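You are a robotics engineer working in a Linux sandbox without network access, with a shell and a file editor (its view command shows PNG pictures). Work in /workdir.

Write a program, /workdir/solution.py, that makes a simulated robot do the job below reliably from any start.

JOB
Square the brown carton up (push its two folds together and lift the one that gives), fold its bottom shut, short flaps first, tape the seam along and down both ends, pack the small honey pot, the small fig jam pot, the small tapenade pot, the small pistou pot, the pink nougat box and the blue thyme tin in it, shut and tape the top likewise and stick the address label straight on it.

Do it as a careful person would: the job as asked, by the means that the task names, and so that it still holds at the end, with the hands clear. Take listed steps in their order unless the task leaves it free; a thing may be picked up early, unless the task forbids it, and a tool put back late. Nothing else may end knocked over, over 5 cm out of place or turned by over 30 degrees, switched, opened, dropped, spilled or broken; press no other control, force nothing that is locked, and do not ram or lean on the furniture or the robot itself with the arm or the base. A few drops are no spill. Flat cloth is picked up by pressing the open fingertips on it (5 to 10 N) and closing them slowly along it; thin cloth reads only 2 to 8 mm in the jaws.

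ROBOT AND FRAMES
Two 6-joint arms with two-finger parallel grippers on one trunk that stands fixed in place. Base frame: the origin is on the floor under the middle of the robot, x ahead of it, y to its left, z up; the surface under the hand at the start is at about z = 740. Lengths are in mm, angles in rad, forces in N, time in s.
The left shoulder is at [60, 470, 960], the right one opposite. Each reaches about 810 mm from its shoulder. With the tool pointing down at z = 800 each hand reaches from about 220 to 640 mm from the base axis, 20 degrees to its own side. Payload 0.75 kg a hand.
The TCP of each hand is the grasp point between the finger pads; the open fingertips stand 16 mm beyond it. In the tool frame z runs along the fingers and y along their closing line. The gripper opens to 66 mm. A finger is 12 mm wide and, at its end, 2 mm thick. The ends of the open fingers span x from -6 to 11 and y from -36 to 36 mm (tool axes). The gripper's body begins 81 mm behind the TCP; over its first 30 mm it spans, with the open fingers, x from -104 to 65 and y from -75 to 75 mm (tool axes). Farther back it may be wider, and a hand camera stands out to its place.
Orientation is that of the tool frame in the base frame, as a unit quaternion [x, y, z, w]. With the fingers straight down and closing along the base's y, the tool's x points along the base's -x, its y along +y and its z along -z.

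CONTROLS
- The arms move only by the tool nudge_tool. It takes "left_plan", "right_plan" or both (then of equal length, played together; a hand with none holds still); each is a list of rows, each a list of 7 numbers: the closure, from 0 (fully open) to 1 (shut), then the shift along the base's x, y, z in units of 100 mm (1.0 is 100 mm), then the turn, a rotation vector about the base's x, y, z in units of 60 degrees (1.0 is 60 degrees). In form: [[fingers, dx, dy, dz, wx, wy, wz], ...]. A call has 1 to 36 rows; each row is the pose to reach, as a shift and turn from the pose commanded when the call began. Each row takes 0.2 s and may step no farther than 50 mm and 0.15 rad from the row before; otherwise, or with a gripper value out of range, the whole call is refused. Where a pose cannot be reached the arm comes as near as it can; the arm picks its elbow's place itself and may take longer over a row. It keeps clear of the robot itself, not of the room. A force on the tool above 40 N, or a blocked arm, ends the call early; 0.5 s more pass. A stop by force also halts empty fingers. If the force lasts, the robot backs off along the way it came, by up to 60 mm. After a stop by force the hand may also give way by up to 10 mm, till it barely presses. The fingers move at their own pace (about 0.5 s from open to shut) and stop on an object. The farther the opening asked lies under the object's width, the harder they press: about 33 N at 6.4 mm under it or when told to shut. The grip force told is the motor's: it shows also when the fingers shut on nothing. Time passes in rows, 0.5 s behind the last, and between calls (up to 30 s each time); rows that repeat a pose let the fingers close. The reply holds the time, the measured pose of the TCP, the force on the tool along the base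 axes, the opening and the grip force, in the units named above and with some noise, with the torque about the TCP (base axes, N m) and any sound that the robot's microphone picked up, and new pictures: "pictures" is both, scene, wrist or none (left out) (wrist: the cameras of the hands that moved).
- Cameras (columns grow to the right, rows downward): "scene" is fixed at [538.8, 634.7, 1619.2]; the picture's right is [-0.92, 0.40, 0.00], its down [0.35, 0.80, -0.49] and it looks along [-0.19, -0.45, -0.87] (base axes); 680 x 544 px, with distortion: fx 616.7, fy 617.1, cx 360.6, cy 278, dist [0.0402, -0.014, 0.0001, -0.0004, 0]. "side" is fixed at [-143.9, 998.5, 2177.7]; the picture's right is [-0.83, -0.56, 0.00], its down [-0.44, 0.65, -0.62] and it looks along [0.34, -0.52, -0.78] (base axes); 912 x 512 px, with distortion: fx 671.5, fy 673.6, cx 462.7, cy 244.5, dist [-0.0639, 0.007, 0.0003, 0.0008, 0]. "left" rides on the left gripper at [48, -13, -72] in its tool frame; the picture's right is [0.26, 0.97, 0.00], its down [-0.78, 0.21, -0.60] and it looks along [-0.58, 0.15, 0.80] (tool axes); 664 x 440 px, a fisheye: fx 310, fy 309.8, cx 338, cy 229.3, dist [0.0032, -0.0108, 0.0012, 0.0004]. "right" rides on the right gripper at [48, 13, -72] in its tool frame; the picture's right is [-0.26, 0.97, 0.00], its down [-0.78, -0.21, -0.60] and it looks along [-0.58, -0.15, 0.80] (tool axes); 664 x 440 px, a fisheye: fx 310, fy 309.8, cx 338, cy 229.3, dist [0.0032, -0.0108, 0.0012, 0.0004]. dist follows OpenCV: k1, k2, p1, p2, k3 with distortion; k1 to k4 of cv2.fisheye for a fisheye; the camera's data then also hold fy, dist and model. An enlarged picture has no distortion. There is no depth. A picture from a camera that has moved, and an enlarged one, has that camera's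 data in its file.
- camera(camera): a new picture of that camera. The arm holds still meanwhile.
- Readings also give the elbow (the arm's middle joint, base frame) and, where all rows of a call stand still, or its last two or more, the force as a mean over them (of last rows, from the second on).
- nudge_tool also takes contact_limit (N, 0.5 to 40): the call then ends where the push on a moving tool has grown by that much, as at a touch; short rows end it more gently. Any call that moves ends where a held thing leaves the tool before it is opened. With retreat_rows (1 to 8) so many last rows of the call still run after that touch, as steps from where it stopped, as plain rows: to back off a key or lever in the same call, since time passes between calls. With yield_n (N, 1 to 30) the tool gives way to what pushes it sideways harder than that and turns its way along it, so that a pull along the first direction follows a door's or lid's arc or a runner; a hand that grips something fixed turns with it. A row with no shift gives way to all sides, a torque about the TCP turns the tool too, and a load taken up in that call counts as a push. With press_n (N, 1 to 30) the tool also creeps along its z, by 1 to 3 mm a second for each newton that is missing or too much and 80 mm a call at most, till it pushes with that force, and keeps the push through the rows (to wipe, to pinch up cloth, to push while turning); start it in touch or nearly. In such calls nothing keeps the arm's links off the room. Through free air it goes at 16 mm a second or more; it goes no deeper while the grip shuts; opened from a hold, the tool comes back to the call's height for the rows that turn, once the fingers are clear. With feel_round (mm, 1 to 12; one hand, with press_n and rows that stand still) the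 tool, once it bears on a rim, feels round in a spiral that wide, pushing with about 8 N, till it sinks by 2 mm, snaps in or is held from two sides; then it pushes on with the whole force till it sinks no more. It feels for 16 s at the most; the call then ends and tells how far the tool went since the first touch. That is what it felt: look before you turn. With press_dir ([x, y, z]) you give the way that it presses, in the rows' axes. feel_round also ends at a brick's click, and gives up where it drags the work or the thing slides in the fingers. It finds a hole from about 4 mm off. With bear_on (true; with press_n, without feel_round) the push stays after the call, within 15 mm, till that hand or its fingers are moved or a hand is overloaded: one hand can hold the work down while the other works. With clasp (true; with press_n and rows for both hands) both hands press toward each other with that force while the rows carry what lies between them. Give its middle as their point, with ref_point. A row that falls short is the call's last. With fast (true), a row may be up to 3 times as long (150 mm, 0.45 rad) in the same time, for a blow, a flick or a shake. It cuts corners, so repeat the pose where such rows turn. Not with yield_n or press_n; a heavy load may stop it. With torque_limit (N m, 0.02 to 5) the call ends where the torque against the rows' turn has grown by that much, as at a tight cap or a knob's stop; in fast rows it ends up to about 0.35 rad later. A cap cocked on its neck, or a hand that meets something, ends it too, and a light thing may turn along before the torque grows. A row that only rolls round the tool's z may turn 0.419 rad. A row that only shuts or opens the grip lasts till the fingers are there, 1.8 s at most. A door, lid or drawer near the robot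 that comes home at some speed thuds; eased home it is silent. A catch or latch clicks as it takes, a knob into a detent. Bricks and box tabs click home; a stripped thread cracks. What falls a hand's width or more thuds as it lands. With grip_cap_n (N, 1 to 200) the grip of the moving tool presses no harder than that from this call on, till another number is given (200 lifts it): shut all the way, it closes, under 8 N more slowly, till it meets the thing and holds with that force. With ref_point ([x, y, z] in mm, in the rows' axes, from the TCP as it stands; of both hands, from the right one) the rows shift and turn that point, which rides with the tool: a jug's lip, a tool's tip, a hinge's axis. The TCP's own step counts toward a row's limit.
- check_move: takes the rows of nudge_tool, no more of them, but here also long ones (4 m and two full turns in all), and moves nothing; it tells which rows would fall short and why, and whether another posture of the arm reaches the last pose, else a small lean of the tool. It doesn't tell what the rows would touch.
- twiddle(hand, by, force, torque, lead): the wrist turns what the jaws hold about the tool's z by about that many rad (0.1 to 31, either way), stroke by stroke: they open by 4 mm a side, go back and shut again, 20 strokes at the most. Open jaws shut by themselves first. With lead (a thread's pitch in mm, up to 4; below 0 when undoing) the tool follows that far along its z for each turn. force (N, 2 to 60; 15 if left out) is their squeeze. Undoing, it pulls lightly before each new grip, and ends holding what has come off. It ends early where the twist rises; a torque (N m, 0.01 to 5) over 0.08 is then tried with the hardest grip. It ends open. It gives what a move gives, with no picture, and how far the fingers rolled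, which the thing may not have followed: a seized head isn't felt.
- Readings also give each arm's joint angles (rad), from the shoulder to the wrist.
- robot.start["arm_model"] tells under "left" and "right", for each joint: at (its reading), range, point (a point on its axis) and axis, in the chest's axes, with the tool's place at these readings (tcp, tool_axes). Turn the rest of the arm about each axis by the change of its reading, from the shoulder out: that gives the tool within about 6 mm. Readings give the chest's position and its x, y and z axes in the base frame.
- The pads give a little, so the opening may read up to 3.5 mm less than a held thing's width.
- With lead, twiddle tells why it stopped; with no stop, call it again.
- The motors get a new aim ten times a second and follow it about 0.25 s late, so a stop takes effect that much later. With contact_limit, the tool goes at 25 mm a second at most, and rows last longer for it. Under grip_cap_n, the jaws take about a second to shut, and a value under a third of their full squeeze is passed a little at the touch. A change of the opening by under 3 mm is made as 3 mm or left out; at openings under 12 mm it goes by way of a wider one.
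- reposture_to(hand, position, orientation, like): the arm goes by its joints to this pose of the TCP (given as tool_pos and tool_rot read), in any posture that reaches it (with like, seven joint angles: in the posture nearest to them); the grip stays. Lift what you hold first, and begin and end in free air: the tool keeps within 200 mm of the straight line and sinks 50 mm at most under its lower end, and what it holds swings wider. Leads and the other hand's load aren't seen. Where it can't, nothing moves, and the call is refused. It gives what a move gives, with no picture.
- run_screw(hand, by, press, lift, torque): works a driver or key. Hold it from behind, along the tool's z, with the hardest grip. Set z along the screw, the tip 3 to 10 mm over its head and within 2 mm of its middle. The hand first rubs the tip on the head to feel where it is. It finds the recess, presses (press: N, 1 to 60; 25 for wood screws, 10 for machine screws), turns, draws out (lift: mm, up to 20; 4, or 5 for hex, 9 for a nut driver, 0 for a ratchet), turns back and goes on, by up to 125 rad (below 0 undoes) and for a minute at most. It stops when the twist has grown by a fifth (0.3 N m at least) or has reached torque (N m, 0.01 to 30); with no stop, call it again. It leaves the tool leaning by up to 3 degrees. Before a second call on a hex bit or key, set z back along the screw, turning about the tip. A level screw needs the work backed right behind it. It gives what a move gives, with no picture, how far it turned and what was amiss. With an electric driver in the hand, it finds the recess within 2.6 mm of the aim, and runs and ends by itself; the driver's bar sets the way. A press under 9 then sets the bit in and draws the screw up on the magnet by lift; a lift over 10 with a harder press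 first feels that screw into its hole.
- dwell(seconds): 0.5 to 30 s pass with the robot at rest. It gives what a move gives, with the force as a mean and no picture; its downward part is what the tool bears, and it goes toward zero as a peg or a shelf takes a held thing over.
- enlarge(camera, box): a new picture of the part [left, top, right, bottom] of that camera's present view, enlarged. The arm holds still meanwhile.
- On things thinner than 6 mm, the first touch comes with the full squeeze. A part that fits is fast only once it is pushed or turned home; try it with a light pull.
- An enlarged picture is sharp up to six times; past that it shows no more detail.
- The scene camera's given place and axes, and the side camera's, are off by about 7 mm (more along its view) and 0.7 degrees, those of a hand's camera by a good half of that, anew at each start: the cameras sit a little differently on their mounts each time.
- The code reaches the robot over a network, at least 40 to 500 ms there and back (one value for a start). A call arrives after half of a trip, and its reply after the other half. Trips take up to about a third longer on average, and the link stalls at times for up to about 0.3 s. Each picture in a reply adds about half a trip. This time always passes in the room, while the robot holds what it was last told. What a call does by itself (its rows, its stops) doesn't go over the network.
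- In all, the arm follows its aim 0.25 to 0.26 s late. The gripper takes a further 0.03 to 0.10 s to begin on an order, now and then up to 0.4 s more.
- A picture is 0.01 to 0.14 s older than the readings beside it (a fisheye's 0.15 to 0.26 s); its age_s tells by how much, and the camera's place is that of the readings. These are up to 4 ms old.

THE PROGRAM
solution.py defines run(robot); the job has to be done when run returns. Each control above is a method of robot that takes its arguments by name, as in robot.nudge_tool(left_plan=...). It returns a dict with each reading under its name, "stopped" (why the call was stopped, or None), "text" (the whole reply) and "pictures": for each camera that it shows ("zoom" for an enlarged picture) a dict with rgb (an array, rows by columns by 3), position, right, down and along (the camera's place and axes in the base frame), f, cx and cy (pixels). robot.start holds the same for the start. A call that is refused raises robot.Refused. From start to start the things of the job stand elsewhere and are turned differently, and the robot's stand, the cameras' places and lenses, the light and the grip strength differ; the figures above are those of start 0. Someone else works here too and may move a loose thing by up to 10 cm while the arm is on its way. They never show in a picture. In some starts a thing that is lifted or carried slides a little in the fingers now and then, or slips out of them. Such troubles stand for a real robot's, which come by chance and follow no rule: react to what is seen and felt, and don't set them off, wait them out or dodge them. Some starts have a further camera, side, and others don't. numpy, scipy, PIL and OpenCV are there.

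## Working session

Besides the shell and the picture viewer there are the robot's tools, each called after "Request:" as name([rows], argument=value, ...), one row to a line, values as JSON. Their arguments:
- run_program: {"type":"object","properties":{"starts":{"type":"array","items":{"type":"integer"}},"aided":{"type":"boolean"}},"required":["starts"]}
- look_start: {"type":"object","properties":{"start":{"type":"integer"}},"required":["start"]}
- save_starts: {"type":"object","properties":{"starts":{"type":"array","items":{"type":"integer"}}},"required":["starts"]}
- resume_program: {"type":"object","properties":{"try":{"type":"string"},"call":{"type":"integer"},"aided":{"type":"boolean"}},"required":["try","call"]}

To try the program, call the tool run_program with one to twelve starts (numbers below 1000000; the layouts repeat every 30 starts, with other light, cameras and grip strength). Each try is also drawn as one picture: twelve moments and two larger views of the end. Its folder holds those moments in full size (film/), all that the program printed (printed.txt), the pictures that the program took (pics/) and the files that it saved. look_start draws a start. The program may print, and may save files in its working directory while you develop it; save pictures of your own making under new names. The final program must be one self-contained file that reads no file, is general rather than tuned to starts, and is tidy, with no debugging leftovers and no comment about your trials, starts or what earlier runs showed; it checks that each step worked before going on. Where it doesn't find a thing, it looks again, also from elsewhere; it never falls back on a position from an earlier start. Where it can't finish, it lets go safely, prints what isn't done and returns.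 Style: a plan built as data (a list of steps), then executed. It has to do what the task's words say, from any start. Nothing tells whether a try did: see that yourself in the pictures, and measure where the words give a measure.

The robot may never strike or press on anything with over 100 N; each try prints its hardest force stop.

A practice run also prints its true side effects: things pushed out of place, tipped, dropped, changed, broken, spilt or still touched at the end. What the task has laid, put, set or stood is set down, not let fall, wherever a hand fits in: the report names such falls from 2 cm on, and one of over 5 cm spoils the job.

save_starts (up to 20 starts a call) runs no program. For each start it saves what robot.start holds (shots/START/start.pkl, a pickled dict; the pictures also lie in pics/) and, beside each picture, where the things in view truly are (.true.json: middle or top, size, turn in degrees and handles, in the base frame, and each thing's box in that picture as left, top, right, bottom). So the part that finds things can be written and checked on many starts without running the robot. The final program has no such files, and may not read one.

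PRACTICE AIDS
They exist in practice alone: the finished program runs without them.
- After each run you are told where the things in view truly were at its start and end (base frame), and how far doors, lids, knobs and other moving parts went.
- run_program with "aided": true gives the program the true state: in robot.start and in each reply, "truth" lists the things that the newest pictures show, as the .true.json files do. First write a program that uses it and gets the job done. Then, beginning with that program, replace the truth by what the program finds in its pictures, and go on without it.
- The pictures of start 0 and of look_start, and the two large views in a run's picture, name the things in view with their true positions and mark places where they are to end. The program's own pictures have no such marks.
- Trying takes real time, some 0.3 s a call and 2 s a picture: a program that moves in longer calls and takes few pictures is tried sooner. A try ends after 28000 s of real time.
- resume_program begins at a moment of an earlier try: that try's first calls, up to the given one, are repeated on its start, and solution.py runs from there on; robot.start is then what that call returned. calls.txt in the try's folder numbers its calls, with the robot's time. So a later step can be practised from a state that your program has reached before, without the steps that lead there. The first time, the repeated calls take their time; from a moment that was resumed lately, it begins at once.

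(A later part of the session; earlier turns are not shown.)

```bash
cd /workdir; cat lib/a_geo.py lib/b_arm.py lib/c_rig.py lib/d_things.py lib/z_dev.py mk2.sh
```

```text
import cv2
import numpy as np
from scipy.optimize import least_squares
from scipy.sparse.csgraph import dijkstra
from scipy.spatial.transform import Rotation

# ---------------------------------------------------------------- geometry (mm, degrees)

X, Y, Z = np.eye(3)
EYE3 = np.eye(3)
HANDS = ('left', 'right')
SIDE = {'left': 1, 'right': -1}
OTHER = {'left': 'right', 'right': 'left'}
TABLE = 740.0


class Trouble(Exception):
    """A step did not work."""


def vec(*a):
    return np.array(a, float)


def norm(v):
    return np.linalg.norm(v, axis=-1)


def unit(v):
    return np.asarray(v, float) / norm(v)[..., None]


def sin(deg):
    return np.sin(np.radians(deg))


def cos(deg):
    return np.cos(np.radians(deg))


def wrap(deg, period=360):
    return (deg + period / 2) % period - period / 2


def heading(v):
    return np.degrees(np.arctan2(v[1], v[0]))


def expm(w):
    return Rotation.from_rotvec(w).as_matrix()


def logm(R):
    return Rotation.from_matrix(R).as_rotvec()


def rot(axis, deg):
    return expm(unit(axis) * np.radians(deg))


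def aim(z, x):
    """Tool axes with the fingers along z and the hand camera's side toward x."""
    z = unit(z)
    x = unit(x - z * np.dot(z, x))
    return np.column_stack([x, np.cross(z, x), z])


def tip_at(p, R, grip=None, tip=(0, 0, 16)):
    """The waypoint that puts a point of the tool (the fingertips' middle) at p."""
    return p - R @ vec(*tip), R, grip


def box(lo, hi, origin=np.zeros(3), R=EYE3):
    """A box as (middle, axes, half sizes), from two corners in the frame (origin, R)."""
    lo, hi = vec(*lo), vec(*hi)
    return origin + R @ (lo + hi) / 2, R, abs(hi - lo) / 2


def box_distance(points, b):
    d = np.abs((points - b[0]) @ b[1]) - b[2]
    return norm(np.maximum(d, 0)) + np.minimum(d.max(-1), 0)


def box_skin(b, step=26):
    """Points all over a box's faces."""
    axes = [np.linspace(-1, 1, int(np.ceil(2 * h / step)) + 1) for h in b[2]]
    g = np.stack(np.meshgrid(*axes), -1).reshape(-1, 3)
    return b[0] + (g[abs(g).max(1) == 1] * b[2]) @ b[1].T


# ---------------------------------------------------------------- the arm (joints in rad)

LIMITS = np.array([[-3.054, 3.054], [-1.815, 1.2217], [0.035, 3.106], [-3.054, 3.054], [-1.8326, 2.199], [-3.054, 3.054]])
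UPPER, FORE, HAND = vec(59.55, 0, 300), 300.0, 199.7
# The soft joints: sag per N m of the arm's own weight and of a load, and the width of their friction band.
SAG = np.radians([0, .179, .177, .63, .43, 1])
GIVE = np.radians([.47, .216, .252, .73, 1.55, 5.5])
NO_PUSH = np.zeros(6)
BAND, BAND_PER_NM = np.radians([.27, .158, .325, .138, .08, .28]), np.radians([0, .083, .027, 0, 0, 0])


def hinge(axis, a):
    c, s, R = np.cos(a), np.sin(a), np.zeros(np.shape(a) + (3, 3))
    i, j = (axis + 1) % 3, (axis + 2) % 3
    R[..., axis, axis], R[..., i, i], R[..., j, j], R[..., j, i], R[..., i, j] = 1, c, c, s, -s
    return R


def hand_boxes(side, gap):
    """The gripper in its tool frame."""
    parts = {'rail': box((-17, -76, -73), (19, 76, -102)), 'slide': box((-36, -76, -90), (30, 76, -102)),
             'eye': box((40, -13 * side - 12, -72), (64, -13 * side + 12, -94)), 'wrist': box((-32, -40, -102), (38, 40, -225)),
             'bulge': box((-112, -25, -95), (-78, 25, -139)), 'stem': box((-78, -20, -112), (-32, 20, -139))}
    for s in (-1, 1):
        for k, (z0, z1, x0, x1, y1) in enumerate(((16, 6, -4, 10, 4), (6, -10, -9, 14, 10), (-10, -30, -16, 19, 17), (-30, -73, -26, 27, 25))):
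            parts[f'finger{s}{k}'] = box((x0, s * (gap / 2 + 1.3 * k), z0), (x1, s * (gap / 2 + y1), z1))
    return parts


class Arm:
    """One arm's kinematics, and how its true pose differs from the pose that it reads."""

    def __init__(self, name):
        self.name, self.side = name, SIDE[name]
        self.shoulder = vec(60, 470 * self.side, 960)
        self.signs = vec(-self.side, 1, 1, -self.side, 1, -self.side)
        self.errors = np.zeros(18)  # joint zeros (deg), base shift, base tilt (deg), camera shift, camera turn (deg)
        self.sense, self.trim = np.zeros(6), np.zeros(6)
        self.grip, self.load, self.cargo, self.push = 0.0, None, np.zeros((0, 3)), NO_PUSH
        self.q = self.command = self.goal = self.gap = None

    def links(self, q):
        """The axes of the six links, the elbow and the wrist; q may hold many postures."""
        R, frames = EYE3, []
        for k, axis in enumerate((2, 1, 1, 2, 1, 2)):
            R = R @ hinge(axis, q[..., k] * self.signs[k])
            frames.append(R)
        elbow = self.shoulder + frames[1] @ UPPER
        return frames, elbow, elbow + FORE * frames[2][..., 2]

    def read_pose(self, q):
        frames, _, wrist = self.links(q)
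        return wrist + HAND * frames[5][..., 2], frames[5]

    def read_joints(self, p, R, near=None):
        """Both wrist postures for a pose as read, or the one nearer to the given joints."""
        w = p - HAND * R[:, 2] - self.shoulder
        upper, bend = norm(UPPER), np.arctan2(UPPER[0], UPPER[2])
        c = (w @ w - upper ** 2 - FORE ** 2) / (2 * upper * FORE)
        if abs(c) > 1:
            raise Trouble(f'the {self.name} hand cannot reach {np.round(p)}')
        turn, e = np.arctan2(w[1], w[0]), np.arccos(c)
        lift = np.arctan2(np.hypot(w[0], w[1]), w[2]) - np.arctan2(FORE * np.sin(e), upper + FORE * np.cos(e)) - bend
        M = (hinge(2, turn) @ hinge(1, lift + e + bend)).T @ R
        both = [vec(turn, lift, e + bend, np.arctan2(s * M[1, 2], s * M[0, 2]), s * np.arccos(np.clip(M[2, 2], -1, 1)),
                    np.arctan2(s * M[2, 1], -s * M[2, 0])) * self.signs for s in (1, -1)]
        return both if near is None else min(both, key=lambda q: abs(q - near)[3:].sum())

    def pose(self, q=None, errors=None):
        """The true pose of the TCP."""
        e = self.errors if errors is None else errors
        p, R = self.read_pose((self.q if q is None else q) + np.radians(e[:6]))
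        tilt = expm(np.radians(e[9:12]))
        return self.shoulder + (p - self.shoulder) @ tilt.T + e[6:9], tilt @ R

    def joints(self, p, R, near=None):
        """The joint readings at which the TCP truly has this pose."""
        e, tilt = self.errors, expm(np.radians(self.errors[9:12]))
        return self.read_joints(self.shoulder + (p - e[6:9] - self.shoulder) @ tilt, tilt.T @ R, near) - np.radians(e[:6])

    def tip(self, point=(0, 0, 16)):
        p, R = self.pose()
        return p + R @ vec(*point)

    def lead(self, q, push=NO_PUSH):
        """The joint aim that brings the soft joints to rest at q while the TCP exerts a force and a torque (N, N m)."""
        F, elbow, wrist = self.links(q)
        origins = np.array([self.shoulder, self.shoulder, elbow, wrist, wrist, wrist])
        axes = np.array([f[:, k] for f, k in zip(F, (2, 1, 1, 2, 1, 2))]) * self.signs[:, None]

        def torque(kg, point, link=5):
            return np.cross(point - origins, axes)[:, 2] * 9.81e-3 * kg * (np.arange(6) <= link)

        own = (torque(.79, self.shoulder + F[1] @ vec(20, 0, 206), 1) + torque(.32, elbow + 105 * F[2][:, 2], 2)
               + torque(.41, elbow + 250 * F[2][:, 2], 3) + torque(.115, wrist + 46 * F[4][:, 2], 4)
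               + torque(.55, wrist + F[5] @ vec(-12, 0, 112)))
        load = torque(self.load[0], wrist + F[5] @ (self.load[1] + HAND * Z)) if self.load else 0
        load = load - np.cross(axes, wrist + HAND * F[5][:, 2] - origins) @ push[:3] / 1000 - axes @ push[3:]
        return q - SAG * own - GIVE * load + (BAND + BAND_PER_NM * abs(own + load)) * self.sense - self.trim

    def boxes(self, q=None):
        """The arm as an obstacle."""
        q = self.q if q is None else q
        p, R = self.pose(q)
        F, elbow, _ = self.links(q)
        parts = [(p + R @ c, R, half) for c, _, half in hand_boxes(self.side, 66 * (1 - self.grip)).values()]
        if len(self.cargo):
            parts.append(box(self.cargo.min(0), self.cargo.max(0), p, R))
        return parts + [box((-30, -42, -30), (30, 42, 325), elbow, F[2]), box((-30, -50, 0), (85, 50, 330), self.shoulder, F[1])]

    def skin(self, q, gap=None):
        """Points all over the hand, its cargo and the forearm, for each posture of q."""
        gap = 66 * (1 - self.grip) if gap is None else gap
        hand = np.vstack([box_skin(b) for b in hand_boxes(self.side, gap).values()] + [self.cargo])
        p, R = self.pose(q)
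        F, elbow, _ = self.links(q)
        fore = box_skin(box((-28, -40, 0), (28, 40, 320)), 45)
        return np.concatenate([p[:, None] + hand @ R.transpose(0, 2, 1), elbow[:, None] + fore @ F[3].transpose(0, 2, 1)], 1)

    def room(self, q, boxes, gap=None):
        """The clearance of each posture of q (rows) from each box (columns)."""
        points = self.skin(q, gap)
        middle = points.mean(1)
        reach = norm(points - middle[:, None]).max(1)
        out = np.array([box_distance(middle, b) - reach for b in boxes]).T
        for k, b in enumerate(boxes):
            near = out[:, k] < 40
            if near.any():
                out[near, k] = box_distance(points[near], b).min(1)
        return out

    def follow(self, poses, q):
        out = []
        for w in poses:
            q = self.joints(w[0], w[1], q)
            out.append(q)
        return np.array(out)

    def posture_for(self, poses):
        """Joints for the first pose from which the others follow well inside the joints' ranges."""
        def margin(q):
            Q = self.follow(poses, q)
            ends = np.minimum(Q - LIMITS[:, 0], LIMITS[:, 1] - Q)[:, 3:].min()
            jump = abs(np.diff(Q, axis=0, prepend=Q[:1])).max()
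            return min(ends, abs(Q[:, 4]).min(), 2.2 - jump, .35) - .02 * abs(q - self.q).max()
        return max(self.joints(*poses[0][:2]), key=margin)

    def route(self, goal, boxes, margin=22):
        """Postures that lead to the goal on straight joint moves, clear of the boxes."""
        ends = np.array([self.q, goal])
        own = np.minimum(margin, self.room(ends, boxes) - 2)

        def free(a, b, first, last):
            t = np.linspace(0, 1, int(abs((b - a) * [3, 3, 3, 1.5, 1.5, 1]).max() / .12) + 3)[:, None]
            Q = a + (b - a) * t
            need = np.full((len(Q), len(boxes)), float(margin))
            p = self.pose(Q)[0]
            for k, used in ((0, first), (1, last)):
                if used:
                    need = np.minimum(need, own[k] + .12 * norm(p - p[-k])[:, None])
            return (self.room(Q, boxes) >= need).all()

        if free(*ends, True, True):
            return [goal]
        rng = np.random.default_rng(0)
        for count in (120, 400):
            t = np.clip(rng.uniform(-.3, 1.3, (count, 1)), 0, 1)
            spread = rng.uniform(.1, 1, (count, 1)) * [.45, .45, .45, .7, .7, .7]
            nodes = ends[0] + (ends[1] - ends[0]) * t + (rng.normal(size=(count, 6)) - [0, .7, 0, 0, 0, 0]) * spread
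            nodes = np.clip(nodes, LIMITS[:, 0] + .1, LIMITS[:, 1] - .1)
            nodes = np.vstack([ends, nodes[self.room(nodes, boxes).min(1) > margin + 3]])
            cost, checked = norm((nodes[:, None] - nodes) * [2, 2, 2, 1, 1, 1]) ** 1.2 + .5, set()
            for _ in range(count):
                length, before = dijkstra(cost, indices=0, return_predecessors=True)
                if np.isinf(length[1]):
                    break
                path = [1]
                while path[0]:
                    path.insert(0, before[path[0]])
                for i, j in zip(path, path[1:]):
                    if (i, j) not in checked and not free(nodes[i], nodes[j], i == 0, j == 1):
                        cost[i, j] = cost[j, i] = np.inf
                        break
                    checked.add((i, j))
                else:
                    return list(nodes[path[1:]])
        raise Trouble(f'no free way for the {self.name} arm')


# ---------------------------------------------------------------- moving both arms

class Rig:
    """Moves the arms by their true poses. A waypoint is (position, axes[, closure[, push]]); None keeps a part as it is."""

    def __init__(self, robot):
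        self.robot, self.last = robot, {}
        self.arms = {h: Arm(h) for h in HANDS}
        self.things = {'table': [box((150, -1000, 600), (1100, 1000, TABLE))],
                       'stand': [box((-200, -620, 700), (165, 620, 833)), box((-290, -60, 833), (-180, 60, 1700))],
                       'card': [box((660, -400, TABLE), (900, 500, 1100))]}
        self.note(robot.start)
        for arm in self.arms.values():
            arm.command, arm.goal = arm.read_pose(arm.q), arm.pose()

    def note(self, reply):
        self.last.update(reply)
        for h, arm in self.arms.items():
            R = Rotation.from_quat(self.last[h + '_tool_rot']).as_matrix()
            arm.q = arm.read_joints(vec(*self.last[h + '_tool_pos']), R, np.delete(self.last[h + '_joint angles'], 2))
            arm.gap = self.last[h + '_finger_gap']

    def call(self, name, **args):
        reply = getattr(self.robot, name)(**args)
        self.note(reply)
        return reply

    def obstacles(self, hand):
        return [b for boxes in self.things.values() for b in boxes] + self.arms[OTHER[hand]].boxes()

    def travel(self, hand, *poses):
        """Go round everything to the first pose, in a posture that suits the others too."""
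        arm = self.arms[hand]
        arm.sense[:], arm.trim[:] = 0, 0
        way = arm.route(arm.posture_for(poses), self.obstacles(hand))
        while way:
            p = arm.pose(np.linspace(arm.q, way[0], 15))[0]
            if norm(p - np.linspace(p[0], p[-1], 15)).max() > 130 or p[:, 2].min() < min(p[0, 2], p[-1, 2]) - 30:
                way.insert(0, (arm.q + way[0]) / 2)
                continue
            q = arm.lead(way.pop(0))
            arm.command = p, R = arm.read_pose(q)
            reply = self.call('reposture_to', hand=hand, position=p.tolist(),
                              orientation=Rotation.from_matrix(R).as_quat().tolist(), like=np.insert(q, 2, 0).tolist())
            if reply['stopped']:
                arm.command, arm.goal = arm.read_pose(arm.q), arm.pose()
                raise Trouble(f'the {hand} arm was stopped: {reply["stopped"]}')
        arm.goal = poses[0][:2]

    def rows(self, ways, step, turn, start='goal'):
        """Cut the hands' waypoints into rows that are played together."""
        now = {h: (*getattr(self.arms[h], start), self.arms[h].grip, self.arms[h].push) for h in ways}
        rows = {h: [] for h in ways}
        for k in range(max(map(len, ways.values()))):
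            to, turns, n = {}, {}, 1
            for h, way in ways.items():
                w = (*way[min(k, len(way) - 1)], None, None)
                to[h] = tuple(old if new is None else new for old, new in zip(now[h], w))
                turns[h] = logm(to[h][1] @ now[h][1].T)
                n = max(n, norm(to[h][0] - now[h][0]) / step, np.degrees(norm(turns[h])) / turn, norm(to[h][3] - now[h][3]) / 3)
            for h in ways:
                (p, R, _, push), n = now[h], np.ceil(n)
                rows[h] += [(p + (to[h][0] - p) * t, expm(turns[h] * t) @ R, to[h][2], push + (to[h][3] - push) * t)
                            for t in np.arange(1, n + 1) / n]
            now = to
        return rows

    def go(self, step=25, turn=6, hold=0, limits=None, **ways):
        """Move through waypoints on straight lines; tells whether the hands got to the end without a stop."""
        rows = self.rows({h: w if isinstance(w, list) else [w] for h, w in ways.items()}, step, turn)
        commands = {}
        for h in ways:
            arm, commands[h] = self.arms[h], []
            rows[h] += rows[h][-1:] * hold
            q = arm.joints(*arm.goal, arm.q)
            for p, R, grip, push in rows[h]:
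                q, old = arm.joints(p, R, q), q
                arm.sense = np.clip(arm.sense + (q - old) / np.radians(.04), -1, 1)
                commands[h].append((*arm.read_pose(arm.lead(q, push)), grip))
        self.watch(rows)
        commands, self.heard = self.rows(commands, 48, 8.3, 'command'), ''
        for first in range(0, len(commands[h]), 36):
            plans = {}
            for h in ways:
                arm, part = self.arms[h], commands[h][first:first + 36]
                plans[h + '_plan'] = [[float(grip), *((p - arm.command[0]) / 100).tolist(),
                                       *(logm(R @ arm.command[1].T) / np.radians(60)).tolist()] for p, R, grip, _ in part]
                arm.command, arm.grip, arm.goal, arm.push = part[-1][:2], part[-1][2], rows[h][-1][:2], rows[h][-1][3]
            reply = self.call('nudge_tool', **plans, **(limits or {}))
            self.heard += ' '.join(line for line in reply['text'].splitlines() if line.startswith('heard'))
            if reply['stopped']:
                for h in ways:
                    arm = self.arms[h]
                    arm.command, arm.goal, arm.push = arm.read_pose(arm.q), arm.pose(), NO_PUSH
                return False
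        return True

    def watch(self, rows):
        pass

    def shift(self, hand, by, grip=None, **options):
        return self.go(**{hand: (self.arms[hand].goal[0] + by, None, grip)}, **options)

    def lag(self, hand):
        """Where the TCP is, from where it was sent: a hand that meets something stays behind."""
        return self.arms[hand].pose()[0] - self.arms[hand].goal[0]

    def settle(self, *hands):
        """Take out what the hands are off their goals in free air."""
        for h in hands:
            arm = self.arms[h]
            arm.trim += .8 * (arm.q - arm.joints(*arm.goal, arm.q))
        self.go(**{h: (None, None) for h in hands})


# ---------------------------------------------------------------- the carton and the tape gun

LONG, WIDE, FLAP, CARD = 105.0, 95.0, 96.0, 3.5  # half length and half width between the creases, flap length, card
RIM, SHORT_RIM = 45.5, 42.0  # creases of the long and the short flaps, from the walls' middle


def flap_axes(name, angle):
    """A flap of the upper end in the carton's frame: middle of its crease, and axes (along the crease, along the flap, outward)."""
    out = {'far': X, 'near': -X, 'left': Y, 'right': -Y}[name]
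    crease = out * (LONG if out[0] else WIDE) + Z * (SHORT_RIM if out[0] else RIM)
    along, face = Z * cos(angle) - out * sin(angle), out * cos(angle) + Z * sin(angle)
    return crease, np.column_stack([np.cross(along, face), along, face])


class Carton:
    """The squared carton: the middle of its walls, its axes (x along the seam, z to the end that is worked on), its flaps' angles."""

    def __init__(self, middle, axes, upper=(0, 0, 0, 0), lower=0):
        self.middle, self.axes, self.lower = middle, axes, lower
        self.flaps = dict(zip(('far', 'near', 'left', 'right'), upper))

    def at(self, *p):
        return self.middle + self.axes @ vec(*p)

    def flap(self, name, angle=None):
        crease, axes = flap_axes(name, self.flaps[name] if angle is None else angle)
        return self.at(*crease), self.axes @ axes

    def boxes(self):
        down = RIM + (CARD if self.lower else FLAP)
        parts = [box((-LONG - 2, -WIDE - 2, -down), (LONG + 2, WIDE + 2, RIM), self.middle, self.axes)]
        for name in self.flaps:
            half = (WIDE if name in ('far', 'near') else LONG) - 4
            parts.append(box((-half, 0, -2), (half, FLAP, 2), *self.flap(name)))
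        return parts


# The gun's frame: origin in the roller's middle, x from the handle to the roller, y to the blade's side, z up as it lies.
GUN_BOXES = [box((-162, 3, -25), (-52, 113, 29)), box((-295, 21, -16), (-167, 46, 16)), box((-178, 10, -29), (-60, 66, -26)),
             box((-60, -8, -29), (12, 27, 25))]
GUN_HOLD = vec(-188, 33.5, -5)
_ring = np.array([[cos(a), sin(a), 0] for a in range(0, 360, 10)])
GUN_RIM = np.vstack([_ring * 55 + vec(-107, 58, w) for w in (-25, 25)] + [_ring * 12 + w * Z for w in (-27, 25)]
                    + [[(-178, 74, -29), (-178, 18, -29), (-10, -4, -29), (-12, 25.5, 25), (-12, 25.5, -27)]]
                    + [[(-295, v, w) for v in (21, 46) for w in (-16, 16)]])
DOWN = aim(-Z, -X)


import pickle, time
np.set_printoptions(precision=1, suppress=True, linewidth=200)
V = vec
CAL3 = {'left': V(-.11, .74, -.38, -.08, -1.45, 8.16, -8.3, -.7, 1.0, .18, -.44, 0, 5, 2.15, 1.08, -.02, -.12, -.08),
        'right': V(.57, .99, -1.15, -1.31, 2.01, -.45, 3.8, -1.7, 1.5, .21, .13, .02, 1.6, 3.25, -.64, -.05, 0, 0)}
class Dev(Rig):
    def __init__(s, robot):
        s.n = 0; s.log = {}; s.m = {}; s.touch = ()
        Rig.__init__(s, robot)
        if STATE and 'arms' in STATE:
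            for h in HANDS: s.arms[h].__dict__.update(STATE['arms'][h])
            s.things.update(STATE['things']); s.m = STATE['m']; s.n = STATE['n']; s.note({})
        else:
            for h, a in s.arms.items(): a.errors = CAL3[h].copy(); a.goal = a.pose()
            s.things.update(goods=[box((279, 303, 740), (419, 515, 790))], feeder=[box((437, -325, 740), (585, -205, 817))], gun=[box((286, -463, 740), (594, -337, 798))])
            if STATE:
                s.m = STATE['m']; s.n = STATE['n']
                for h, a in s.arms.items(): a.command = STATE['cmd'][h]; a.goal = STATE['aim'][h]; a.grip = STATE['grip'][h]; a.sense = STATE['sense'][h]; a.load = STATE['load'][h]
    def call(s, name, **k):
        r = Rig.call(s, name, **k); s.n += 1
        extra = [l for l in r['text'].split('\n') if l and not l.startswith(('stops so far', 'stopped in', 'clock', 'left_', 'right_', 'chest', 'left joints', 'right joints'))]
        if extra and name not in ('camera', 'enlarge'): print(f'   #{s.n}', extra)
        if r['stopped']: print(f'   #{s.n} STOPPED', r['stopped'][:110])
        return r
    def save(s, name=None):
        s.log[s.n] = pickle.dumps(dict(seen=s.last.get('truth'), arms={h: a.__dict__ for h, a in s.arms.items()}, things=s.things, m=s.m, n=s.n))
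        pickle.dump(s.log, open('states.pkl', 'wb'))
        if name: print('SAVED', name, s.n)
    def go(s, **k): r = Rig.go(s, **k); s.save(); return r
    def travel(s, h, *p):
        t = time.process_time(); n = s.n; Q = s.arms[h].follow(p, s.arms[h].posture_for(p)); Rig.travel(s, h, *p); s.save()
        if DRY: print('DRY travel', h, s.n - n, 'legs %.1fs' % (time.process_time() - t), np.degrees(Q[[0, -1]]).round().astype(int).tolist())
    def watch(s, rows):
        if not DRY: return
        Qs = {h: s.arms[h].follow(rows[h], s.arms[h].q) for h in rows}
        for h, Q in Qs.items():
            a = s.arms[h]; gap = 66 * (1 - rows[h][-1][2]); w = {}
            if ((Q < LIMITS[:, 0] + .03) | (Q > LIMITS[:, 1] - .03)).any() or abs(Q[:, 4]).min() < .25 or Q[:, 2].min() < .72 or abs(np.diff(Q, axis=0, prepend=a.q[None])).max() > .5: print('DRY LIMIT', s.n, h, np.degrees(Q[[0, -1]]).round().tolist())
            for name, bs in s.things.items():
                for k, d in enumerate(a.room(Q, bs, gap).min(0)):
                    if d < 4: w[f'{name}{k}'] = round(d)
            o = OTHER[h]; d = min(a.room(Q[k:k + 1], s.arms[o].boxes(Qs[o][k] if o in Qs else None), gap).min() for k in range(0, len(Q)))
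            if d < 15: w['arm'] = round(d)
            if w: print('DRY near', s.n + 1, h, w)
    def cam(s, c): return s.call('camera', camera=c)['pictures'][c]
    def zoom(s, c, b):
        w, h = {'scene': (680, 544), 'side': (912, 512)}.get(c, (664, 440)); return s.call('enlarge', camera=c, box=[int(np.clip(x, 0, m)) for x, m in zip(b, (w, h, w, h))])['pictures']['zoom']
    def shot(s, c, p, size=200):
        pic = CAMS[c]; d = V(*p) - pic['position']; l = d @ np.array([pic['right'], pic['down'], pic['along']]).T
        u = l[:2] / l[2] * pic['f'] + (pic['cx'], pic['cy']); r = size * pic['f'] / norm(d)
        s.zoom(c, [u[0] - r, u[1] - r * .7, u[0] + r, u[1] + r * .7]); s.save()
    def truth(s): return {t['name']: t for t in (s.last['truth']['things'] if isinstance(s.last['truth'], dict) else s.last['truth'])}
    def P(s, tag='', c=None):
        if c: s.cam(c)
        T = s.truth(); k = T.get('brown carton', {})
        print(f'#{s.n} {tag}', *[s.lag(h).round().astype(int) for h in HANDS], k.get('centre'), k.get('yaw'), k.get('tilt'), ' '.join(sorted(n.split()[3][0].upper() + n.split()[2][0] + '=%.0f' % t['now'] for n, t in T.items() if 'now' in t and 'carton' in n and len(n.split()) > 3 and abs(t['now']) > .9)).replace('.0', '')); s.save()
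    def force(s, h): return V(*s.last[h + '_ft_force'])
#!/bin/bash
# mk2.sh exp.py [run call] [start]
cd /workdir; cat lib/[a-y]_*.py lib/z_dev.py > solution.py
python3 - "$2" "$3" "${4:-3}" >> solution.py <<'P'
import sys,pickle,glob
print('DRY=False')
if not sys.argv[1]: print('STATE=None')
else:
    d=glob.glob('runs/%03d_start%s'%(int(sys.argv[1]),sys.argv[3]))[0]; n=int(sys.argv[2])
    print('STATE=pickle.loads(%r)'%pickle.load(open(d+'/states.pkl','rb'))[n])
s=pickle.load(open(f'shots/{int(sys.argv[3])%30}/start.pkl','rb'))
print('CAMS=pickle.loads(%r)'%pickle.dumps({c:{k:v for k,v in s['pictures'][c].items() if k!='rgb'} for c in('scene','side') if c in s['pictures']}))
P
cat "$1" >> solution.py
python3 dry2.py
```

```bash
cd /workdir; cat exp/h.py; echo ------; cat exp/e26.py; echo -----; cat exp/e25.py; echo ------; cat exp/e21.py
```

```text
GRIP=aim(-cos(20)*Z-sin(20)*X,-X); GUN_HOLD=V(-198,33.5,-5)
def gun(g):
    t=g.truth().get('red tape gun'); a=g.arms['right']; p,R=a.pose(); k=g.truth().get('brown carton',{}); s=''; G=R@GRIP.T
    if t:
        d=G.T@(V(*t['centre'])-V(*t['handles'][0])); s='inhand z%.1f y%.1f'%(np.degrees(np.arctan2(d[1],d[0]))-10.4,np.degrees(np.arctan2(d[2],d[0])))
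        h=V(*t['handles'][0]); d=unit(V(*t['centre'])-h); w=unit(G[:,2]-d*(G[:,2]@d)); u=rot(w,-10.36)@d; s+=' slid %.0f ROLLER '%((G.T@(h-p))[0]+234.5+GUN_HOLD[0])+str((h+234.5*u-33.5*np.cross(w,u)-V(*k.get('centre',(0,0,0)))-V(-2.5,-97,47.5)).round())
    Rg=a.goal[1]; r=GRIP.T@-GUN_HOLD
    print(f'#{g.n} lag',(p+R@r-a.goal[0]-Rg@r).round(),s,'Tw %.2f'%(V(*g.last['right_ft_torque'])@G[:,2]),'gap',a.gap,k.get('centre'),k.get('yaw'))
------
GRIP=aim(-cos(20)*Z-sin(20)*X,-X); GUN_HOLD=V(-198,33.5,-5)
def gun(g):
    t=g.truth().get('red tape gun'); a=g.arms['right']; p,R=a.pose(); k=g.truth().get('brown carton',{}); s=''; G=R@GRIP.T
    if t:
        d=G.T@(V(*t['centre'])-V(*t['handles'][0])); s='inhand z%.1f y%.1f'%(np.degrees(np.arctan2(d[1],d[0]))-10.4,np.degrees(np.arctan2(d[2],d[0])))
        h=V(*t['handles'][0]); d=unit(V(*t['centre'])-h); w=unit(G[:,2]-d*(G[:,2]@d)); u=rot(w,-10.36)@d; s+=' slid %.0f ROLLER '%((G.T@(h-p))[0]+234.5+GUN_HOLD[0])+str((h+234.5*u-33.5*np.cross(w,u)-V(*k.get('centre',(0,0,0)))-V(-2.5,-97,47.5)).round())
    Rg=a.goal[1]; r=GRIP.T@-GUN_HOLD
    print(f'#{g.n} lag',(p+R@r-a.goal[0]-Rg@r).round(),s,'Tw %.2f'%(V(*g.last['right_ft_torque'])@G[:,2]),'gap',a.gap,k.get('centre'),k.get('yaw'))
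def run(robot):
    g=Dev(robot); P=g.P
    k=Carton(V(401.5,-45,881),rot(Z,-1),(90,90,90,90)); c=k.at(0,0,RIM); g.things['carton']=k.boxes()
    o=V(581.5,-450.5,769); held=lambda o,G,grip=None:(o+G@GUN_HOLD,G@GRIP,grip)
    a=g.arms['right']
    def W(th,ph,yaw,dz=0,dy=0):
        G=rot(Z,yaw)@rot(Y,ph)@rot(X,th); z=740-(GUN_RIM@G.T)[:,2].min()+dz
        return held(V(o[0]-18,o[1]+dy,z),G)
    g.go(left=[(None,None,0,NO_PUSH),(g.arms['left'].goal[0]+V(0,40,50),None)])
    g.go(right=[W(85,40,-5,200,200),W(75,35,-14,100),W(70,30,-14,25)],step=15); gun(g)
    g.go(right=W(70,30,-14),step=6); a.load=None; gun(g)
    g.go(right=[W(60,22,-10),W(45,15,-6),W(30,10,-3),W(16,6,0),W(8,3,0),W(0,0,0)],step=10,turn=4); gun(g)
    g.go(right=(None,None,.3),hold=2); a.cargo=np.zeros((0,3)); g.shift('right',90*Z); print(g.truth().get('red tape gun'))
    g.things['gun']=[(o+c_,R_,h_) for c_,R_,h_ in GUN_BOXES]; g.save('gunback')
    p0=k.at(0,0,-24); p1=V(385,45,740+49+24); half=WIDE+2
    def H(t,out=0,f=0):
        th=180*np.clip((t-.15)/.7,0,1); p=p0+(p1-p0)*t; p[2]=np.interp(t,[0,.15,.3,.6,.85,1],[p0[2],900,925,925,870,p1[2]])
        R=rot(Y,SGN*th)@rot(X,-33*cos(th))@aim(-Y,Z); Rr=rot(X,-33)@aim(Y,-Z)
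        R=rot(Y,SGN*th)@aim(-cos(33*cos(th))*Y-sin(33*cos(th))*Z,Z); Rr=aim(cos(33)*Y-sin(33)*Z,-Z)
        return dict(left=(*tip_at(p+(half+out+2)*Y,R,0,(3.5,0,16)),V(0,-f,0,0,0,0)),right=(*tip_at(p-(half+out+2)*Y,Rr,1,(3.5,0,16)),V(0,f,0,0,0,0)))
    SGN=1; ts=np.linspace(0,1,21); way=lambda ts,**o:{h:[H(t,**o)[h] for t in ts] for h in HANDS}
    for SGN in(1,-1): print('DRY',SGN,[np.degrees(g.arms['left'].follow(way(ts)['left'],q)[[0,10,-1]]).round().astype(int).tolist() for q in g.arms['left'].joints(*H(0)['left'][:2])])
    SGN=1
    for h in HANDS: g.go(**{h:(None,None,H(0)[h][2])}); g.travel(h,H(0,35)[h],*way(ts)[h])
    g.go(**H(0,3),step=10); g.go(**H(0,0,8)); P('clasp')
    for i in range(0,20,4): g.go(**way(ts[i+1:i+5],f=8),step=15,turn=5); P()
    g.shot('scene',p1,200)
    g.go(**H(1,0,0)); g.go(**H(1,30),step=10); P('', 'scene'); g.save('flipped')
-----
GRIP=aim(-cos(20)*Z-sin(20)*X,-X); GUN_HOLD=V(-198,33.5,-5)
def gun(g):
    t=g.truth().get('red tape gun'); a=g.arms['right']; p,R=a.pose(); k=g.truth().get('brown carton',{}); s=''; G=R@GRIP.T
    if t:
        d=G.T@(V(*t['centre'])-V(*t['handles'][0])); s='inhand z%.1f y%.1f'%(np.degrees(np.arctan2(d[1],d[0]))-10.4,np.degrees(np.arctan2(d[2],d[0])))
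        h=V(*t['handles'][0]); d=unit(V(*t['centre'])-h); w=unit(G[:,2]-d*(G[:,2]@d)); u=rot(w,-10.36)@d; s+=' slid %.0f ROLLER '%((G.T@(h-p))[0]+234.5+GUN_HOLD[0])+str((h+234.5*u-33.5*np.cross(w,u)-V(*k.get('centre',(0,0,0)))-V(-2.5,-97,47.5)).round())
    Rg=a.goal[1]; r=GRIP.T@-GUN_HOLD
    print(f'#{g.n} lag',(p+R@r-a.goal[0]-Rg@r).round(),s,'Tw %.2f'%(V(*g.last['right_ft_torque'])@G[:,2]),'gap',a.gap,k.get('centre'),k.get('yaw'))
def run(robot):
    g=Dev(robot); P=lambda:gun(g)
    k=Carton(V(401.5,-48,881),rot(Z,-1),(90,90,90,90)); c=k.at(0,0,RIM); g.things['carton']=k.boxes()
    o=V(581.5,-450.5,769); held=lambda o,G,grip=None:(o+G@GUN_HOLD,G@GRIP,grip)
    p,R,_=held(o,EYE3); g.travel('right',(p+90*Z,R),(p,R)); g.things.pop('gun')
    g.go(right=[(p+50*Z,R,.3),(p,R,.3)],step=15); g.go(right=(p,R,1),hold=3); gun(g)
    a=g.arms['right']; a.cargo=(np.vstack([box_skin(b) for b in GUN_BOXES])-GUN_HOLD)@GRIP
    def W(th,ph,yaw,dz=0,dy=0):
        G=rot(Z,yaw)@rot(Y,ph)@rot(X,th); z=740-(GUN_RIM@G.T)[:,2].min()+dz
        return held(V(o[0]-10,o[1]+dy,z),G)
    g.go(right=[W(8,3,0),W(16,6,0),W(30,10,-3),W(45,15,-6),W(60,22,-10),W(70,30,-14)],step=10,turn=4)
    a.load=(.4,GRIP.T@V(85,15,-3))
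    g.go(right=W(75,35,-14,100),step=10,hold=2); gun(g); g.save('gun')
    TOP=RIM+2; END=LONG+2
    def T(x,z,ph,fx=0,fz=0,slid=0):
        G=k.axes@rot(Y,ph)@rot(X,90); r=-G@(GUN_HOLD-slid*X); F=k.axes@V(fx,0,fz); M=np.cross(r,F)/1000
        t=(M+np.cross(G@V(85,15,0),3.9*Z)/1000)@G[:,2]; th=4*t
        return k.at(x,0,z)-r,G@rot(Z,th)@GRIP,None,np.r_[F,M]
    RL=aim(-sin(60)*Y-cos(60)*Z,Z)
    L=lambda y,z,x=-10,f=0,fx=0: (*tip_at(c+V(x,y,z),RL,0),V(fx,0,-f,0,0,0))
    g.go(left=[L(-15,3,15,2),L(-15,3,-10,2),L(-15,3,-10,18,2)],step=8); g.P()
    g.go(right=[T(END+40,TOP+40,70),T(END+22,TOP-45,100)],step=20,turn=4); P()
    g.go(right=[T(END+12,TOP-45,100),T(END+12,TOP-45,100,-6)],step=5,turn=3); P()
    for z in(-25,-5): g.go(right=T(END+12,TOP+z,100,-6),step=5); P()
    g.go(right=[T(END-2,TOP-5,100),T(END-10,TOP+22,100)],step=5,turn=3); P()
    g.go(right=[T(END-14,TOP+12,100),T(END-16,TOP+12,100,0,-8)],step=4); P()
    g.go(right=T(60,TOP+12,100,-1,-8),step=6); P()
    g.go(left=[L(-15,10),L(10,14),L(58,14,0),L(58,3,0,14)],step=8); g.P()
    g.go(right=T(-93,TOP+12,100,-1,-8),step=8); P()
    g.save('along')
    g.go(right=[T(-93,TOP+13,100),T(-93,TOP+14,70),T(-93,TOP+14,38)],step=10,turn=5,left=L(58,3,0,20,-2)); P()
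    g.go(right=[T(-112,TOP+14,38),T(-125,TOP+3,38),T(-125,TOP-10,38)],step=5); P()
    g.go(right=[T(-119,TOP-10,38),T(-119,TOP-10,38,6)],step=5,turn=3); P()
    for z in(-30,-50): g.go(right=T(-119,TOP+z,38,6),step=5); P()
    g.shot('side',k.at(-107,0,20),110); g.save('end')
    for x,ph,f in ((-119,48,4),(-121,56,4),(-124,64,4),(-127,72,4)):
        g.go(right=T(x,TOP-50,ph,f),step=8,turn=4); P()
    g.shot('side',k.at(-107,0,20),110)
    g.go(right=T(-160,TOP-45,60),step=8,turn=4); P()
    g.go(right=T(-190,TOP+30,60),step=8,turn=4); P(); g.shot('side',k.at(-107,0,20),130); g.shot('scene',k.at(50,0,20),130)
------
def gun(g):
    t=g.truth().get('red tape gun')
    if t:
        p,R=g.arms['right'].pose(); print('    gun',t['centre'],t['yaw'],t['tilt'],'handle',R.T@(V(*t['handles'][0])-p),'centre',R.T@(V(*t['centre'])-p),'F',g.force('right'),g.arms['right'].gap)
    for n,t in g.truth().items():
        if 'tape' in n and 'tapen' not in n and 'gun' not in n: print('   ',t)
def run(robot):
    g=Dev(robot); P=g.P
    k=Carton(V(401.5,-52,881),EYE3,(66,66,0,0)); c=k.at(0,0,RIM)
    def upd(**f): k.flaps.update(f); g.things['carton']=k.boxes()
    upd()
    RH=aim(-Z,-Y)
    H=lambda z,y=-22: tip_at(c+V(0,y,z),rot(X,max(0,z-100)*.5)@RH,0)
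    g.travel('right',H(120),H(0)); g.go(right=[H(100),H(60)]); g.go(right=H(-10),step=10); P(); upd(far=96,near=96)
    R0=aim(sin(75)*X-cos(75)*Z,Z)
    def Rp(h,a,back=0,grip=1):
        o,A=k.flap(h,a); R=rot(X,a*SIDE[h])@R0; return tip_at(o+70*A[:,1]-78*X-back*R[:,2],R,grip)
    g.travel('left',Rp('left',0,65),*[Rp('left',a) for a in(0,40,78)])
    g.go(left=[Rp('left',0,55,.5),Rp('left',0,0,.5)]); g.go(left=Rp('left',0),hold=2)
    g.go(left=[Rp('left',a) for a in(15,30,45,60,82)],step=10); P()
    g.go(left=[Rp('left',a) for a in(60,42)],step=10); g.go(left=Rp('left',42,0,.6),hold=2); upd(left=40); g.go(left=Rp('left',42,65,.6)); P()
    RL=aim(-sin(60)*Y-cos(60)*Z,Z)
    L=lambda y,z,x=15: tip_at(c+V(x,y,z),RL,0)
    g.travel('left',L(130,110),L(60,70),L(-15,0))
    g.go(right=[H(5,-22),H(100,-22),H(120,-22)]); P()
    g.travel('right',Rp('right',0,65),*[Rp('right',a) for a in(0,40,78)])
    g.go(right=[Rp('right',0,55,.5),Rp('right',0,0,.5)]); g.go(right=Rp('right',0),hold=2); P()
    g.go(right=[Rp('right',a) for a in(15,30,45,60,82)],step=10); P(); upd(right=80)
    g.go(left=[L(75,90),L(50,62)]); P('','scene')
    g.go(left=[L(20,45),L(-15,26)],step=10); P()
    g.go(left=L(-15,12),step=8); P()
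    g.go(right=Rp('right',80,0,.85),hold=2); g.go(right=Rp('right',80,65,.85)); P()
    for z in (0,-10): g.go(left=L(-15,z),step=5,hold=1); P()
    upd(left=90,right=90,far=90,near=90)
    g.shot('scene',c,170); g.m['k']=k.__dict__; g.save('shut')
    o=V(581.5,-450.5,769); held=lambda o,G,grip=None:(o+G@GUN_HOLD,G@DOWN,grip)
    p,R,_=held(o,EYE3); g.travel('right',(p+90*Z,R),(p,R)); g.things.pop('gun')
    g.go(right=[(p+50*Z,R,.3),(p,R,.3)],step=15); g.go(right=(p,R,1),hold=3); gun(g)
    a=g.arms['right']; a.cargo=(np.vstack([box_skin(b) for b in GUN_BOXES])-GUN_HOLD)@DOWN
    def W(th,ph,yaw,dz=0,dy=0):
        G=rot(Z,yaw)@rot(Y,ph)@rot(X,th); z=740-(GUN_RIM@G.T)[:,2].min()+dz
        return held(V(o[0]-10,o[1]+dy,z),G)
    g.go(right=[W(8,3,0),W(16,6,0),W(30,10,-3),W(45,15,-6),W(60,22,-10),W(70,30,-14)],step=10,turn=4)
    a.load=(.4,V(-75,15,5))
    g.go(right=W(75,35,-14,100),step=10,hold=2); P('','scene'); gun(g); g.save('gun')
```

Request:
resume_program(try="runs/050_start3", call=154, aided=true)

```text
start 3: the program ran to its end; ended at 392 s after 24 calls; force stops 2, the hardest at 40 N; side effects: none; picture: runs/051_start3/film.png
truly, at the start (base frame, mm): brown carton middle [440.0, 125.0, 742.0], turned -90.0 degrees; small honey pot middle [395.0, 328.0, 769.0], turned -179.0 degrees; brown carton inside top [400.0, 125.0, 838.0], turned -90.0 degrees; small fig jam pot middle [307.0, 326.0, 769.0], turned -179.0 degrees; small tapenade pot middle [393.0, 410.0, 769.0], turned -179.0 degrees; small pistou pot middle [305.0, 408.0, 769.0], turned -179.0 degrees; pink nougat box middle [392.0, 492.0, 762.0], turned -179.0 degrees; blue thyme tin middle [304.0, 490.0, 765.0], turned -179.0 degrees; address label middle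 [492.0, -265.0, 815.0], turned -90.0 degrees; brown carton back bottom flap middle [346.0, -65.0, 752.0], turned to 0.0 degrees (shut 90.0, open 0.0); brown carton back wall middle [440.0, -65.0, 752.0], turned to 178.0 degrees (shut 90.0, open 0.0); brown carton left bottom flap middle [350.0, 135.0, 749.0], turned to 0.0 degrees (shut 90.0, open 0.0); brown carton front bottom flap middle [346.0, 125.0, 742.0], turned to 0.0 degrees (shut 90.0, open 0.0); brown carton left wall middle [440.0, 135.0, 749.0], turned to 2.0 degrees (shut 90.0, open 0.0); preserves board middle [349.0, 409.0, 744.0], turned -179.0 degrees; brown carton back top flap middle [534.0, -65.0, 752.0], turned to 0.0 degrees (shut 90.0, open 0.0)
truly, at the end (base frame, mm): brown carton middle [391.0, 139.0, 881.0], turned -180.0 degrees; small honey pot middle [395.0, 328.0, 769.0], turned -179.0 degrees; brown carton inside top [392.0, 42.0, 921.0], turned -180.0 degrees; small fig jam pot middle [307.0, 326.0, 769.0], turned -179.0 degrees; small tapenade pot middle [393.0, 410.0, 769.0], turned -179.0 degrees; small pistou pot middle [305.0, 408.0, 769.0], turned -179.0 degrees; pink nougat box middle [392.0, 492.0, 762.0], turned -179.0 degrees; blue thyme tin middle [304.0, 490.0, 765.0], turned -179.0 degrees; address label middle [492.0, -265.0, 815.0], turned -90.0 degrees; brown carton back wall middle [387.0, -55.0, 881.0], turned to 91.7 degrees (shut 90.0, open 0.0); brown carton back top flap middle [387.0, -55.0, 788.0], turned to 0.1 degrees (shut 90.0, open 0.0); brown carton front top flap middle [391.0, 139.0, 788.0], turned to 0.2 degrees (shut 90.0, open 0.0); brown carton front bottom flap middle [392.0, 91.0, 927.0], turned to 90.2 degrees (shut 90.0, open 0.0); brown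 carton back bottom flap middle [386.0, -7.0, 927.0], turned to 90.1 degrees (shut 90.0, open 0.0); brown carton left bottom flap middle [448.0, 43.0, 923.0], turned to 89.9 degrees (shut 90.0, open 0.0); brown carton right bottom flap middle [330.0, 40.0, 923.0], turned to 89.9 degrees (shut 90.0, open 0.0)
truly, parts that move: brown carton back bottom flap turns from 90 (shut) to 0 (open) degrees: 0 at the start, 0 to 90.3 on the way, 90.1 at the end; brown carton back wall turns from 90 (shut) to 0 (open) degrees: 178 at the start, 91.7 to 178 on the way, 91.7 at the end; brown carton left bottom flap turns from 90 (shut) to 0 (open) degrees: 0 at the start, 0 to 90 on the way, 89.9 at the end; brown carton front bottom flap turns from 90 (shut) to 0 (open) degrees: 0 at the start, 0 to 90.2 on the way, 90.2 at the end; brown carton left wall turns from 90 (shut) to 0 (open) degrees: 2 at the start, 2 to 88.3 on the way, 88.3 at the end; brown carton back top flap turns from 90 (shut) to 0 (open) degrees: 0 at the start, 0 to 0.1 on the way, 0.1 at the end; brown carton right wall turns from 90 (shut) to 0 (open) degrees: 88.3 at the start, 88.3 to 88.3 on the way, 88.3 at the end; brown carton right bottom flap turns from 90 (shut) to 0 (open) degrees: 89.8 at the start, 89.8 to 90 on the way, 89.9 at the end
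#157 lag [-0.  2.  4.] inhand z-5.4 y-2.5 slid 5 ROLLER [ 150. -387. -158.] Tw -0.49 gap 22.8 [408.0, 44.0, 881.0] 180.0
#158 lag [2. 4. 5.] inhand z-2.5 y-2.7 slid 5 ROLLER [ 160. -384. -174.] Tw -0.21 gap 22.1 [408.0, 44.0, 881.0] 180.0
#159 lag [-2.  1. -1.] inhand z-0.1 y0.3 slid 5 ROLLER [ 161. -397. -160.] Tw 0.11 gap 21.8 [408.0, 44.0, 881.0] 180.0
{'name': 'red tape gun', 'centre': [426.0, -399.0, 769.0], 'size': [307.0, 125.0, 58.0], 'yaw': 0.0, 'tilt': 0, 'foot_top_z': [740.0, 798.0], 'handles': [[332.0, -416.0, 769.0]]}
SAVED gunback 161
DRY 1 [[[34, 31, 104, 86, 46, 49], [25, 33, 116, 112, 79, 111], [24, 30, 118, 90, 52, -149]], [[34, 31, 104, -94, -43, -131], [25, 33, 116, -68, -76, -69], [24, 30, 118, -90, -49, 31]]]
DRY -1 [[[34, 31, 104, 86, 46, 49], [24, 33, 114, 111, 79, -68], [24, 30, 118, 90, 52, -149]], [[34, 31, 104, -94, -43, -131], [24, 33, 114, -69, -76, 112], [24, 30, 118, -90, -49, 31]]]
#169 clasp [-1  3 -2] [ 0 -1  0] [407.0, 52.0, 881.0] 180.0 90 Bb=90 Bf=90 Bl=90 Br=90 Tf=1 Wb=92 Wr=88
#170  [1 1 0] [ 2 -3  0] [407.0, 69.0, 881.0] -180.0 90 Bb=90 Bf=90 Bl=90 Br=90 Tf=1 Wb=92 Wr=88
#171  [3 0 3] [-1  2  2] [411.0, 88.0, 881.0] 172.0 90 Bb=90 Bf=90 Bl=90 Br=90 Tf=2 Wb=92 Wl=88
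#172  [-3 -1 -1] [1 0 2] [375.0, 105.0, 883.0] -178.0 91 Bb=90 Bf=90 Bl=90 Br=90 Tf=2 Wb=92 Wl=88
   #173 STOPPED stopped in row 12 (right hand): the force on the tool passed its limit at 40 N (the readings are from after th
#173  [0 0 0] [0 0 0] [388.0, 123.0, 881.0] -179.0 90 Bb=90 Bf=90 Bl=90 Br=90 Wb=92 Wl=88
   #174 STOPPED stopped in row 7 (right hand): the force on the tool passed its limit at 40 N (the readings are from after the
#174  [0 0 0] [0 0 0] [389.0, 141.0, 881.0] -178.0 90 Bb=90 Bf=90 Bl=90 Br=90 Wb=92 Wl=88
#178  [ 4 -6 16] [ 2  0 13] [391.0, 139.0, 881.0] -180.0 90 Bb=90 Bf=90 Bl=90 Br=90 Wb=92 Wl=88
SAVED flipped 178
```

View /workdir/runs/051_start3/film.png

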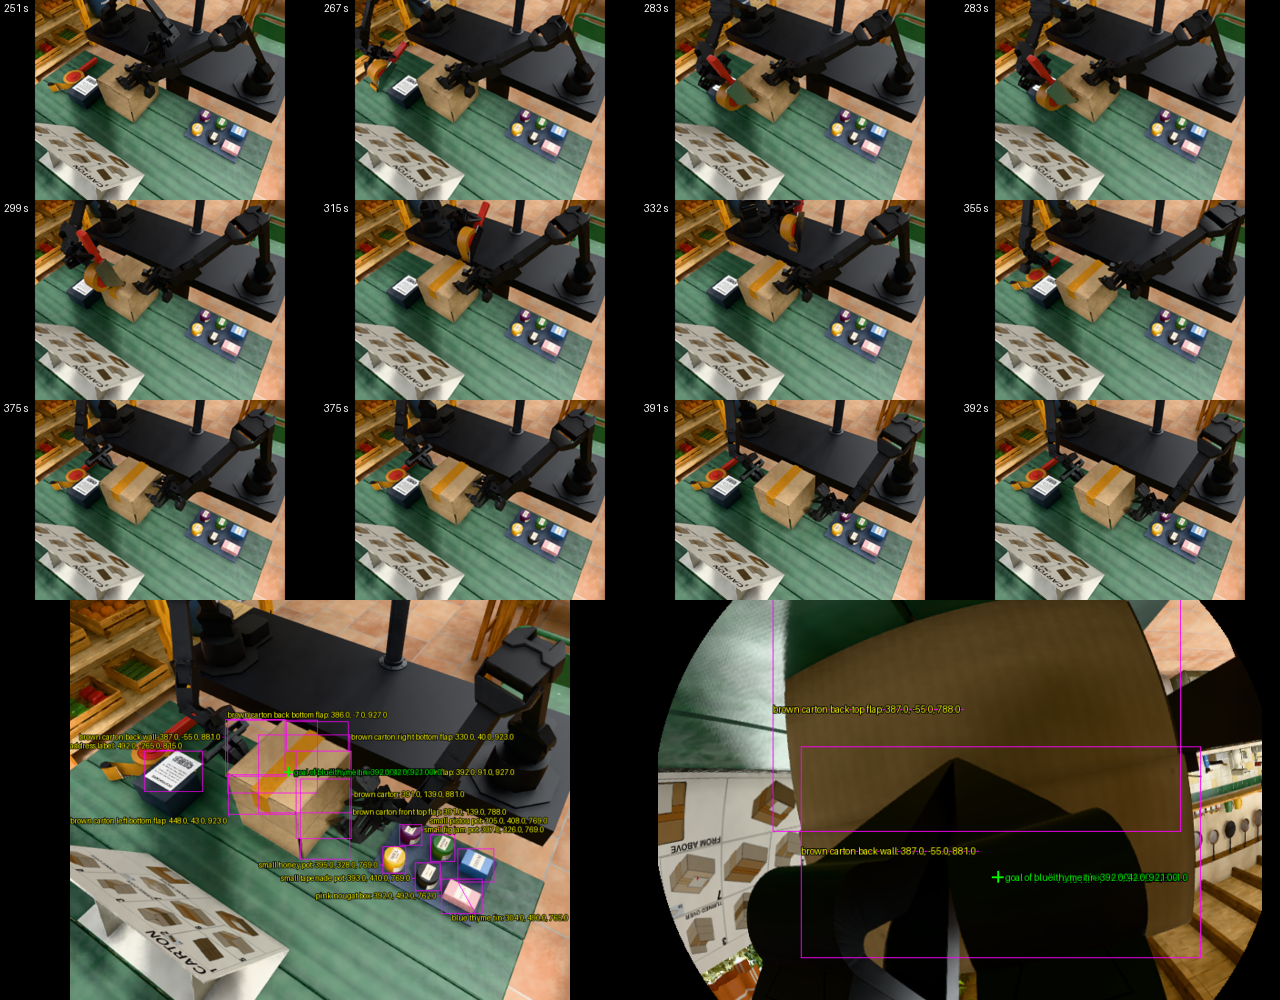

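```bash
cd /workdir; ls runs/051_start3/film; tail -22 runs/051_start3/calls.txt | cut -c1-220; grep -n "clasp" exp/e1[2-4].py | head; cat exp/e14.py
```

```text
00_251s.png
01_267s.png
02_283s.png
03_283s.png
04_299s.png
05_315s.png
06_332s.png
07_355s.png
08_375s.png
09_375s.png
10_391s.png
11_392s.png
157 346.9 s nudge_tool
158 348.8 s nudge_tool
159 354.5 s nudge_tool
160 356.2 s nudge_tool
161 357.9 s nudge_tool
162 359.1 s nudge_tool
163 360.6 s reposture_to
164 361.9 s reposture_to
165 363.9 s nudge_tool
166 366.3 s reposture_to
167 368.6 s reposture_to
168 370.3 s nudge_tool
169 371.8 s nudge_tool
170 374.5 s nudge_tool
171 377.8 s nudge_tool
172 381.2 s nudge_tool
173 384.8 s nudge_tool
174 387.1 s nudge_tool
175 387.4 s enlarge
176 389.5 s nudge_tool
177 391.0 s nudge_tool
178 391.4 s camera
def run(robot):
    g=Rig2(robot,state=STATE); g.state(None); c=V(405,24,740); Q=rot(Z,-2)
    s,k=np.sin(np.radians(20)),np.cos(np.radians(20))
    def H(h,d,z,a=0,x=-8):
        R=Q@rot(Y,a)@frame(V(s,SG[h]*k,0),-SG[h]*Z); return (c+Q@V(x,-SG[h]*d,z)-R@V(0,0,16),R,0)
    B=lambda *a,**k: {h:H(h,*a,**k) for h in SIDES}
    def P():
        print('  ',g.last['clock'],*[f'{g.true(h)[0]-g.aim[h][0]} {np.degrees(rotvec(g.true(h)[1]@g.aim[h][1].T))}' for h in SIDES],end=''); g.state(None)
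    for i in range(3): g.call('dwell',seconds=3); P()
    for z,a in((222,49),(222,53),(222,57),(222,61),(222,66),(222,75),(222,90)):
        g.go(**B(97,z,a),step=12,turn=.06); P()
        if a in(53,61): g.state()
```

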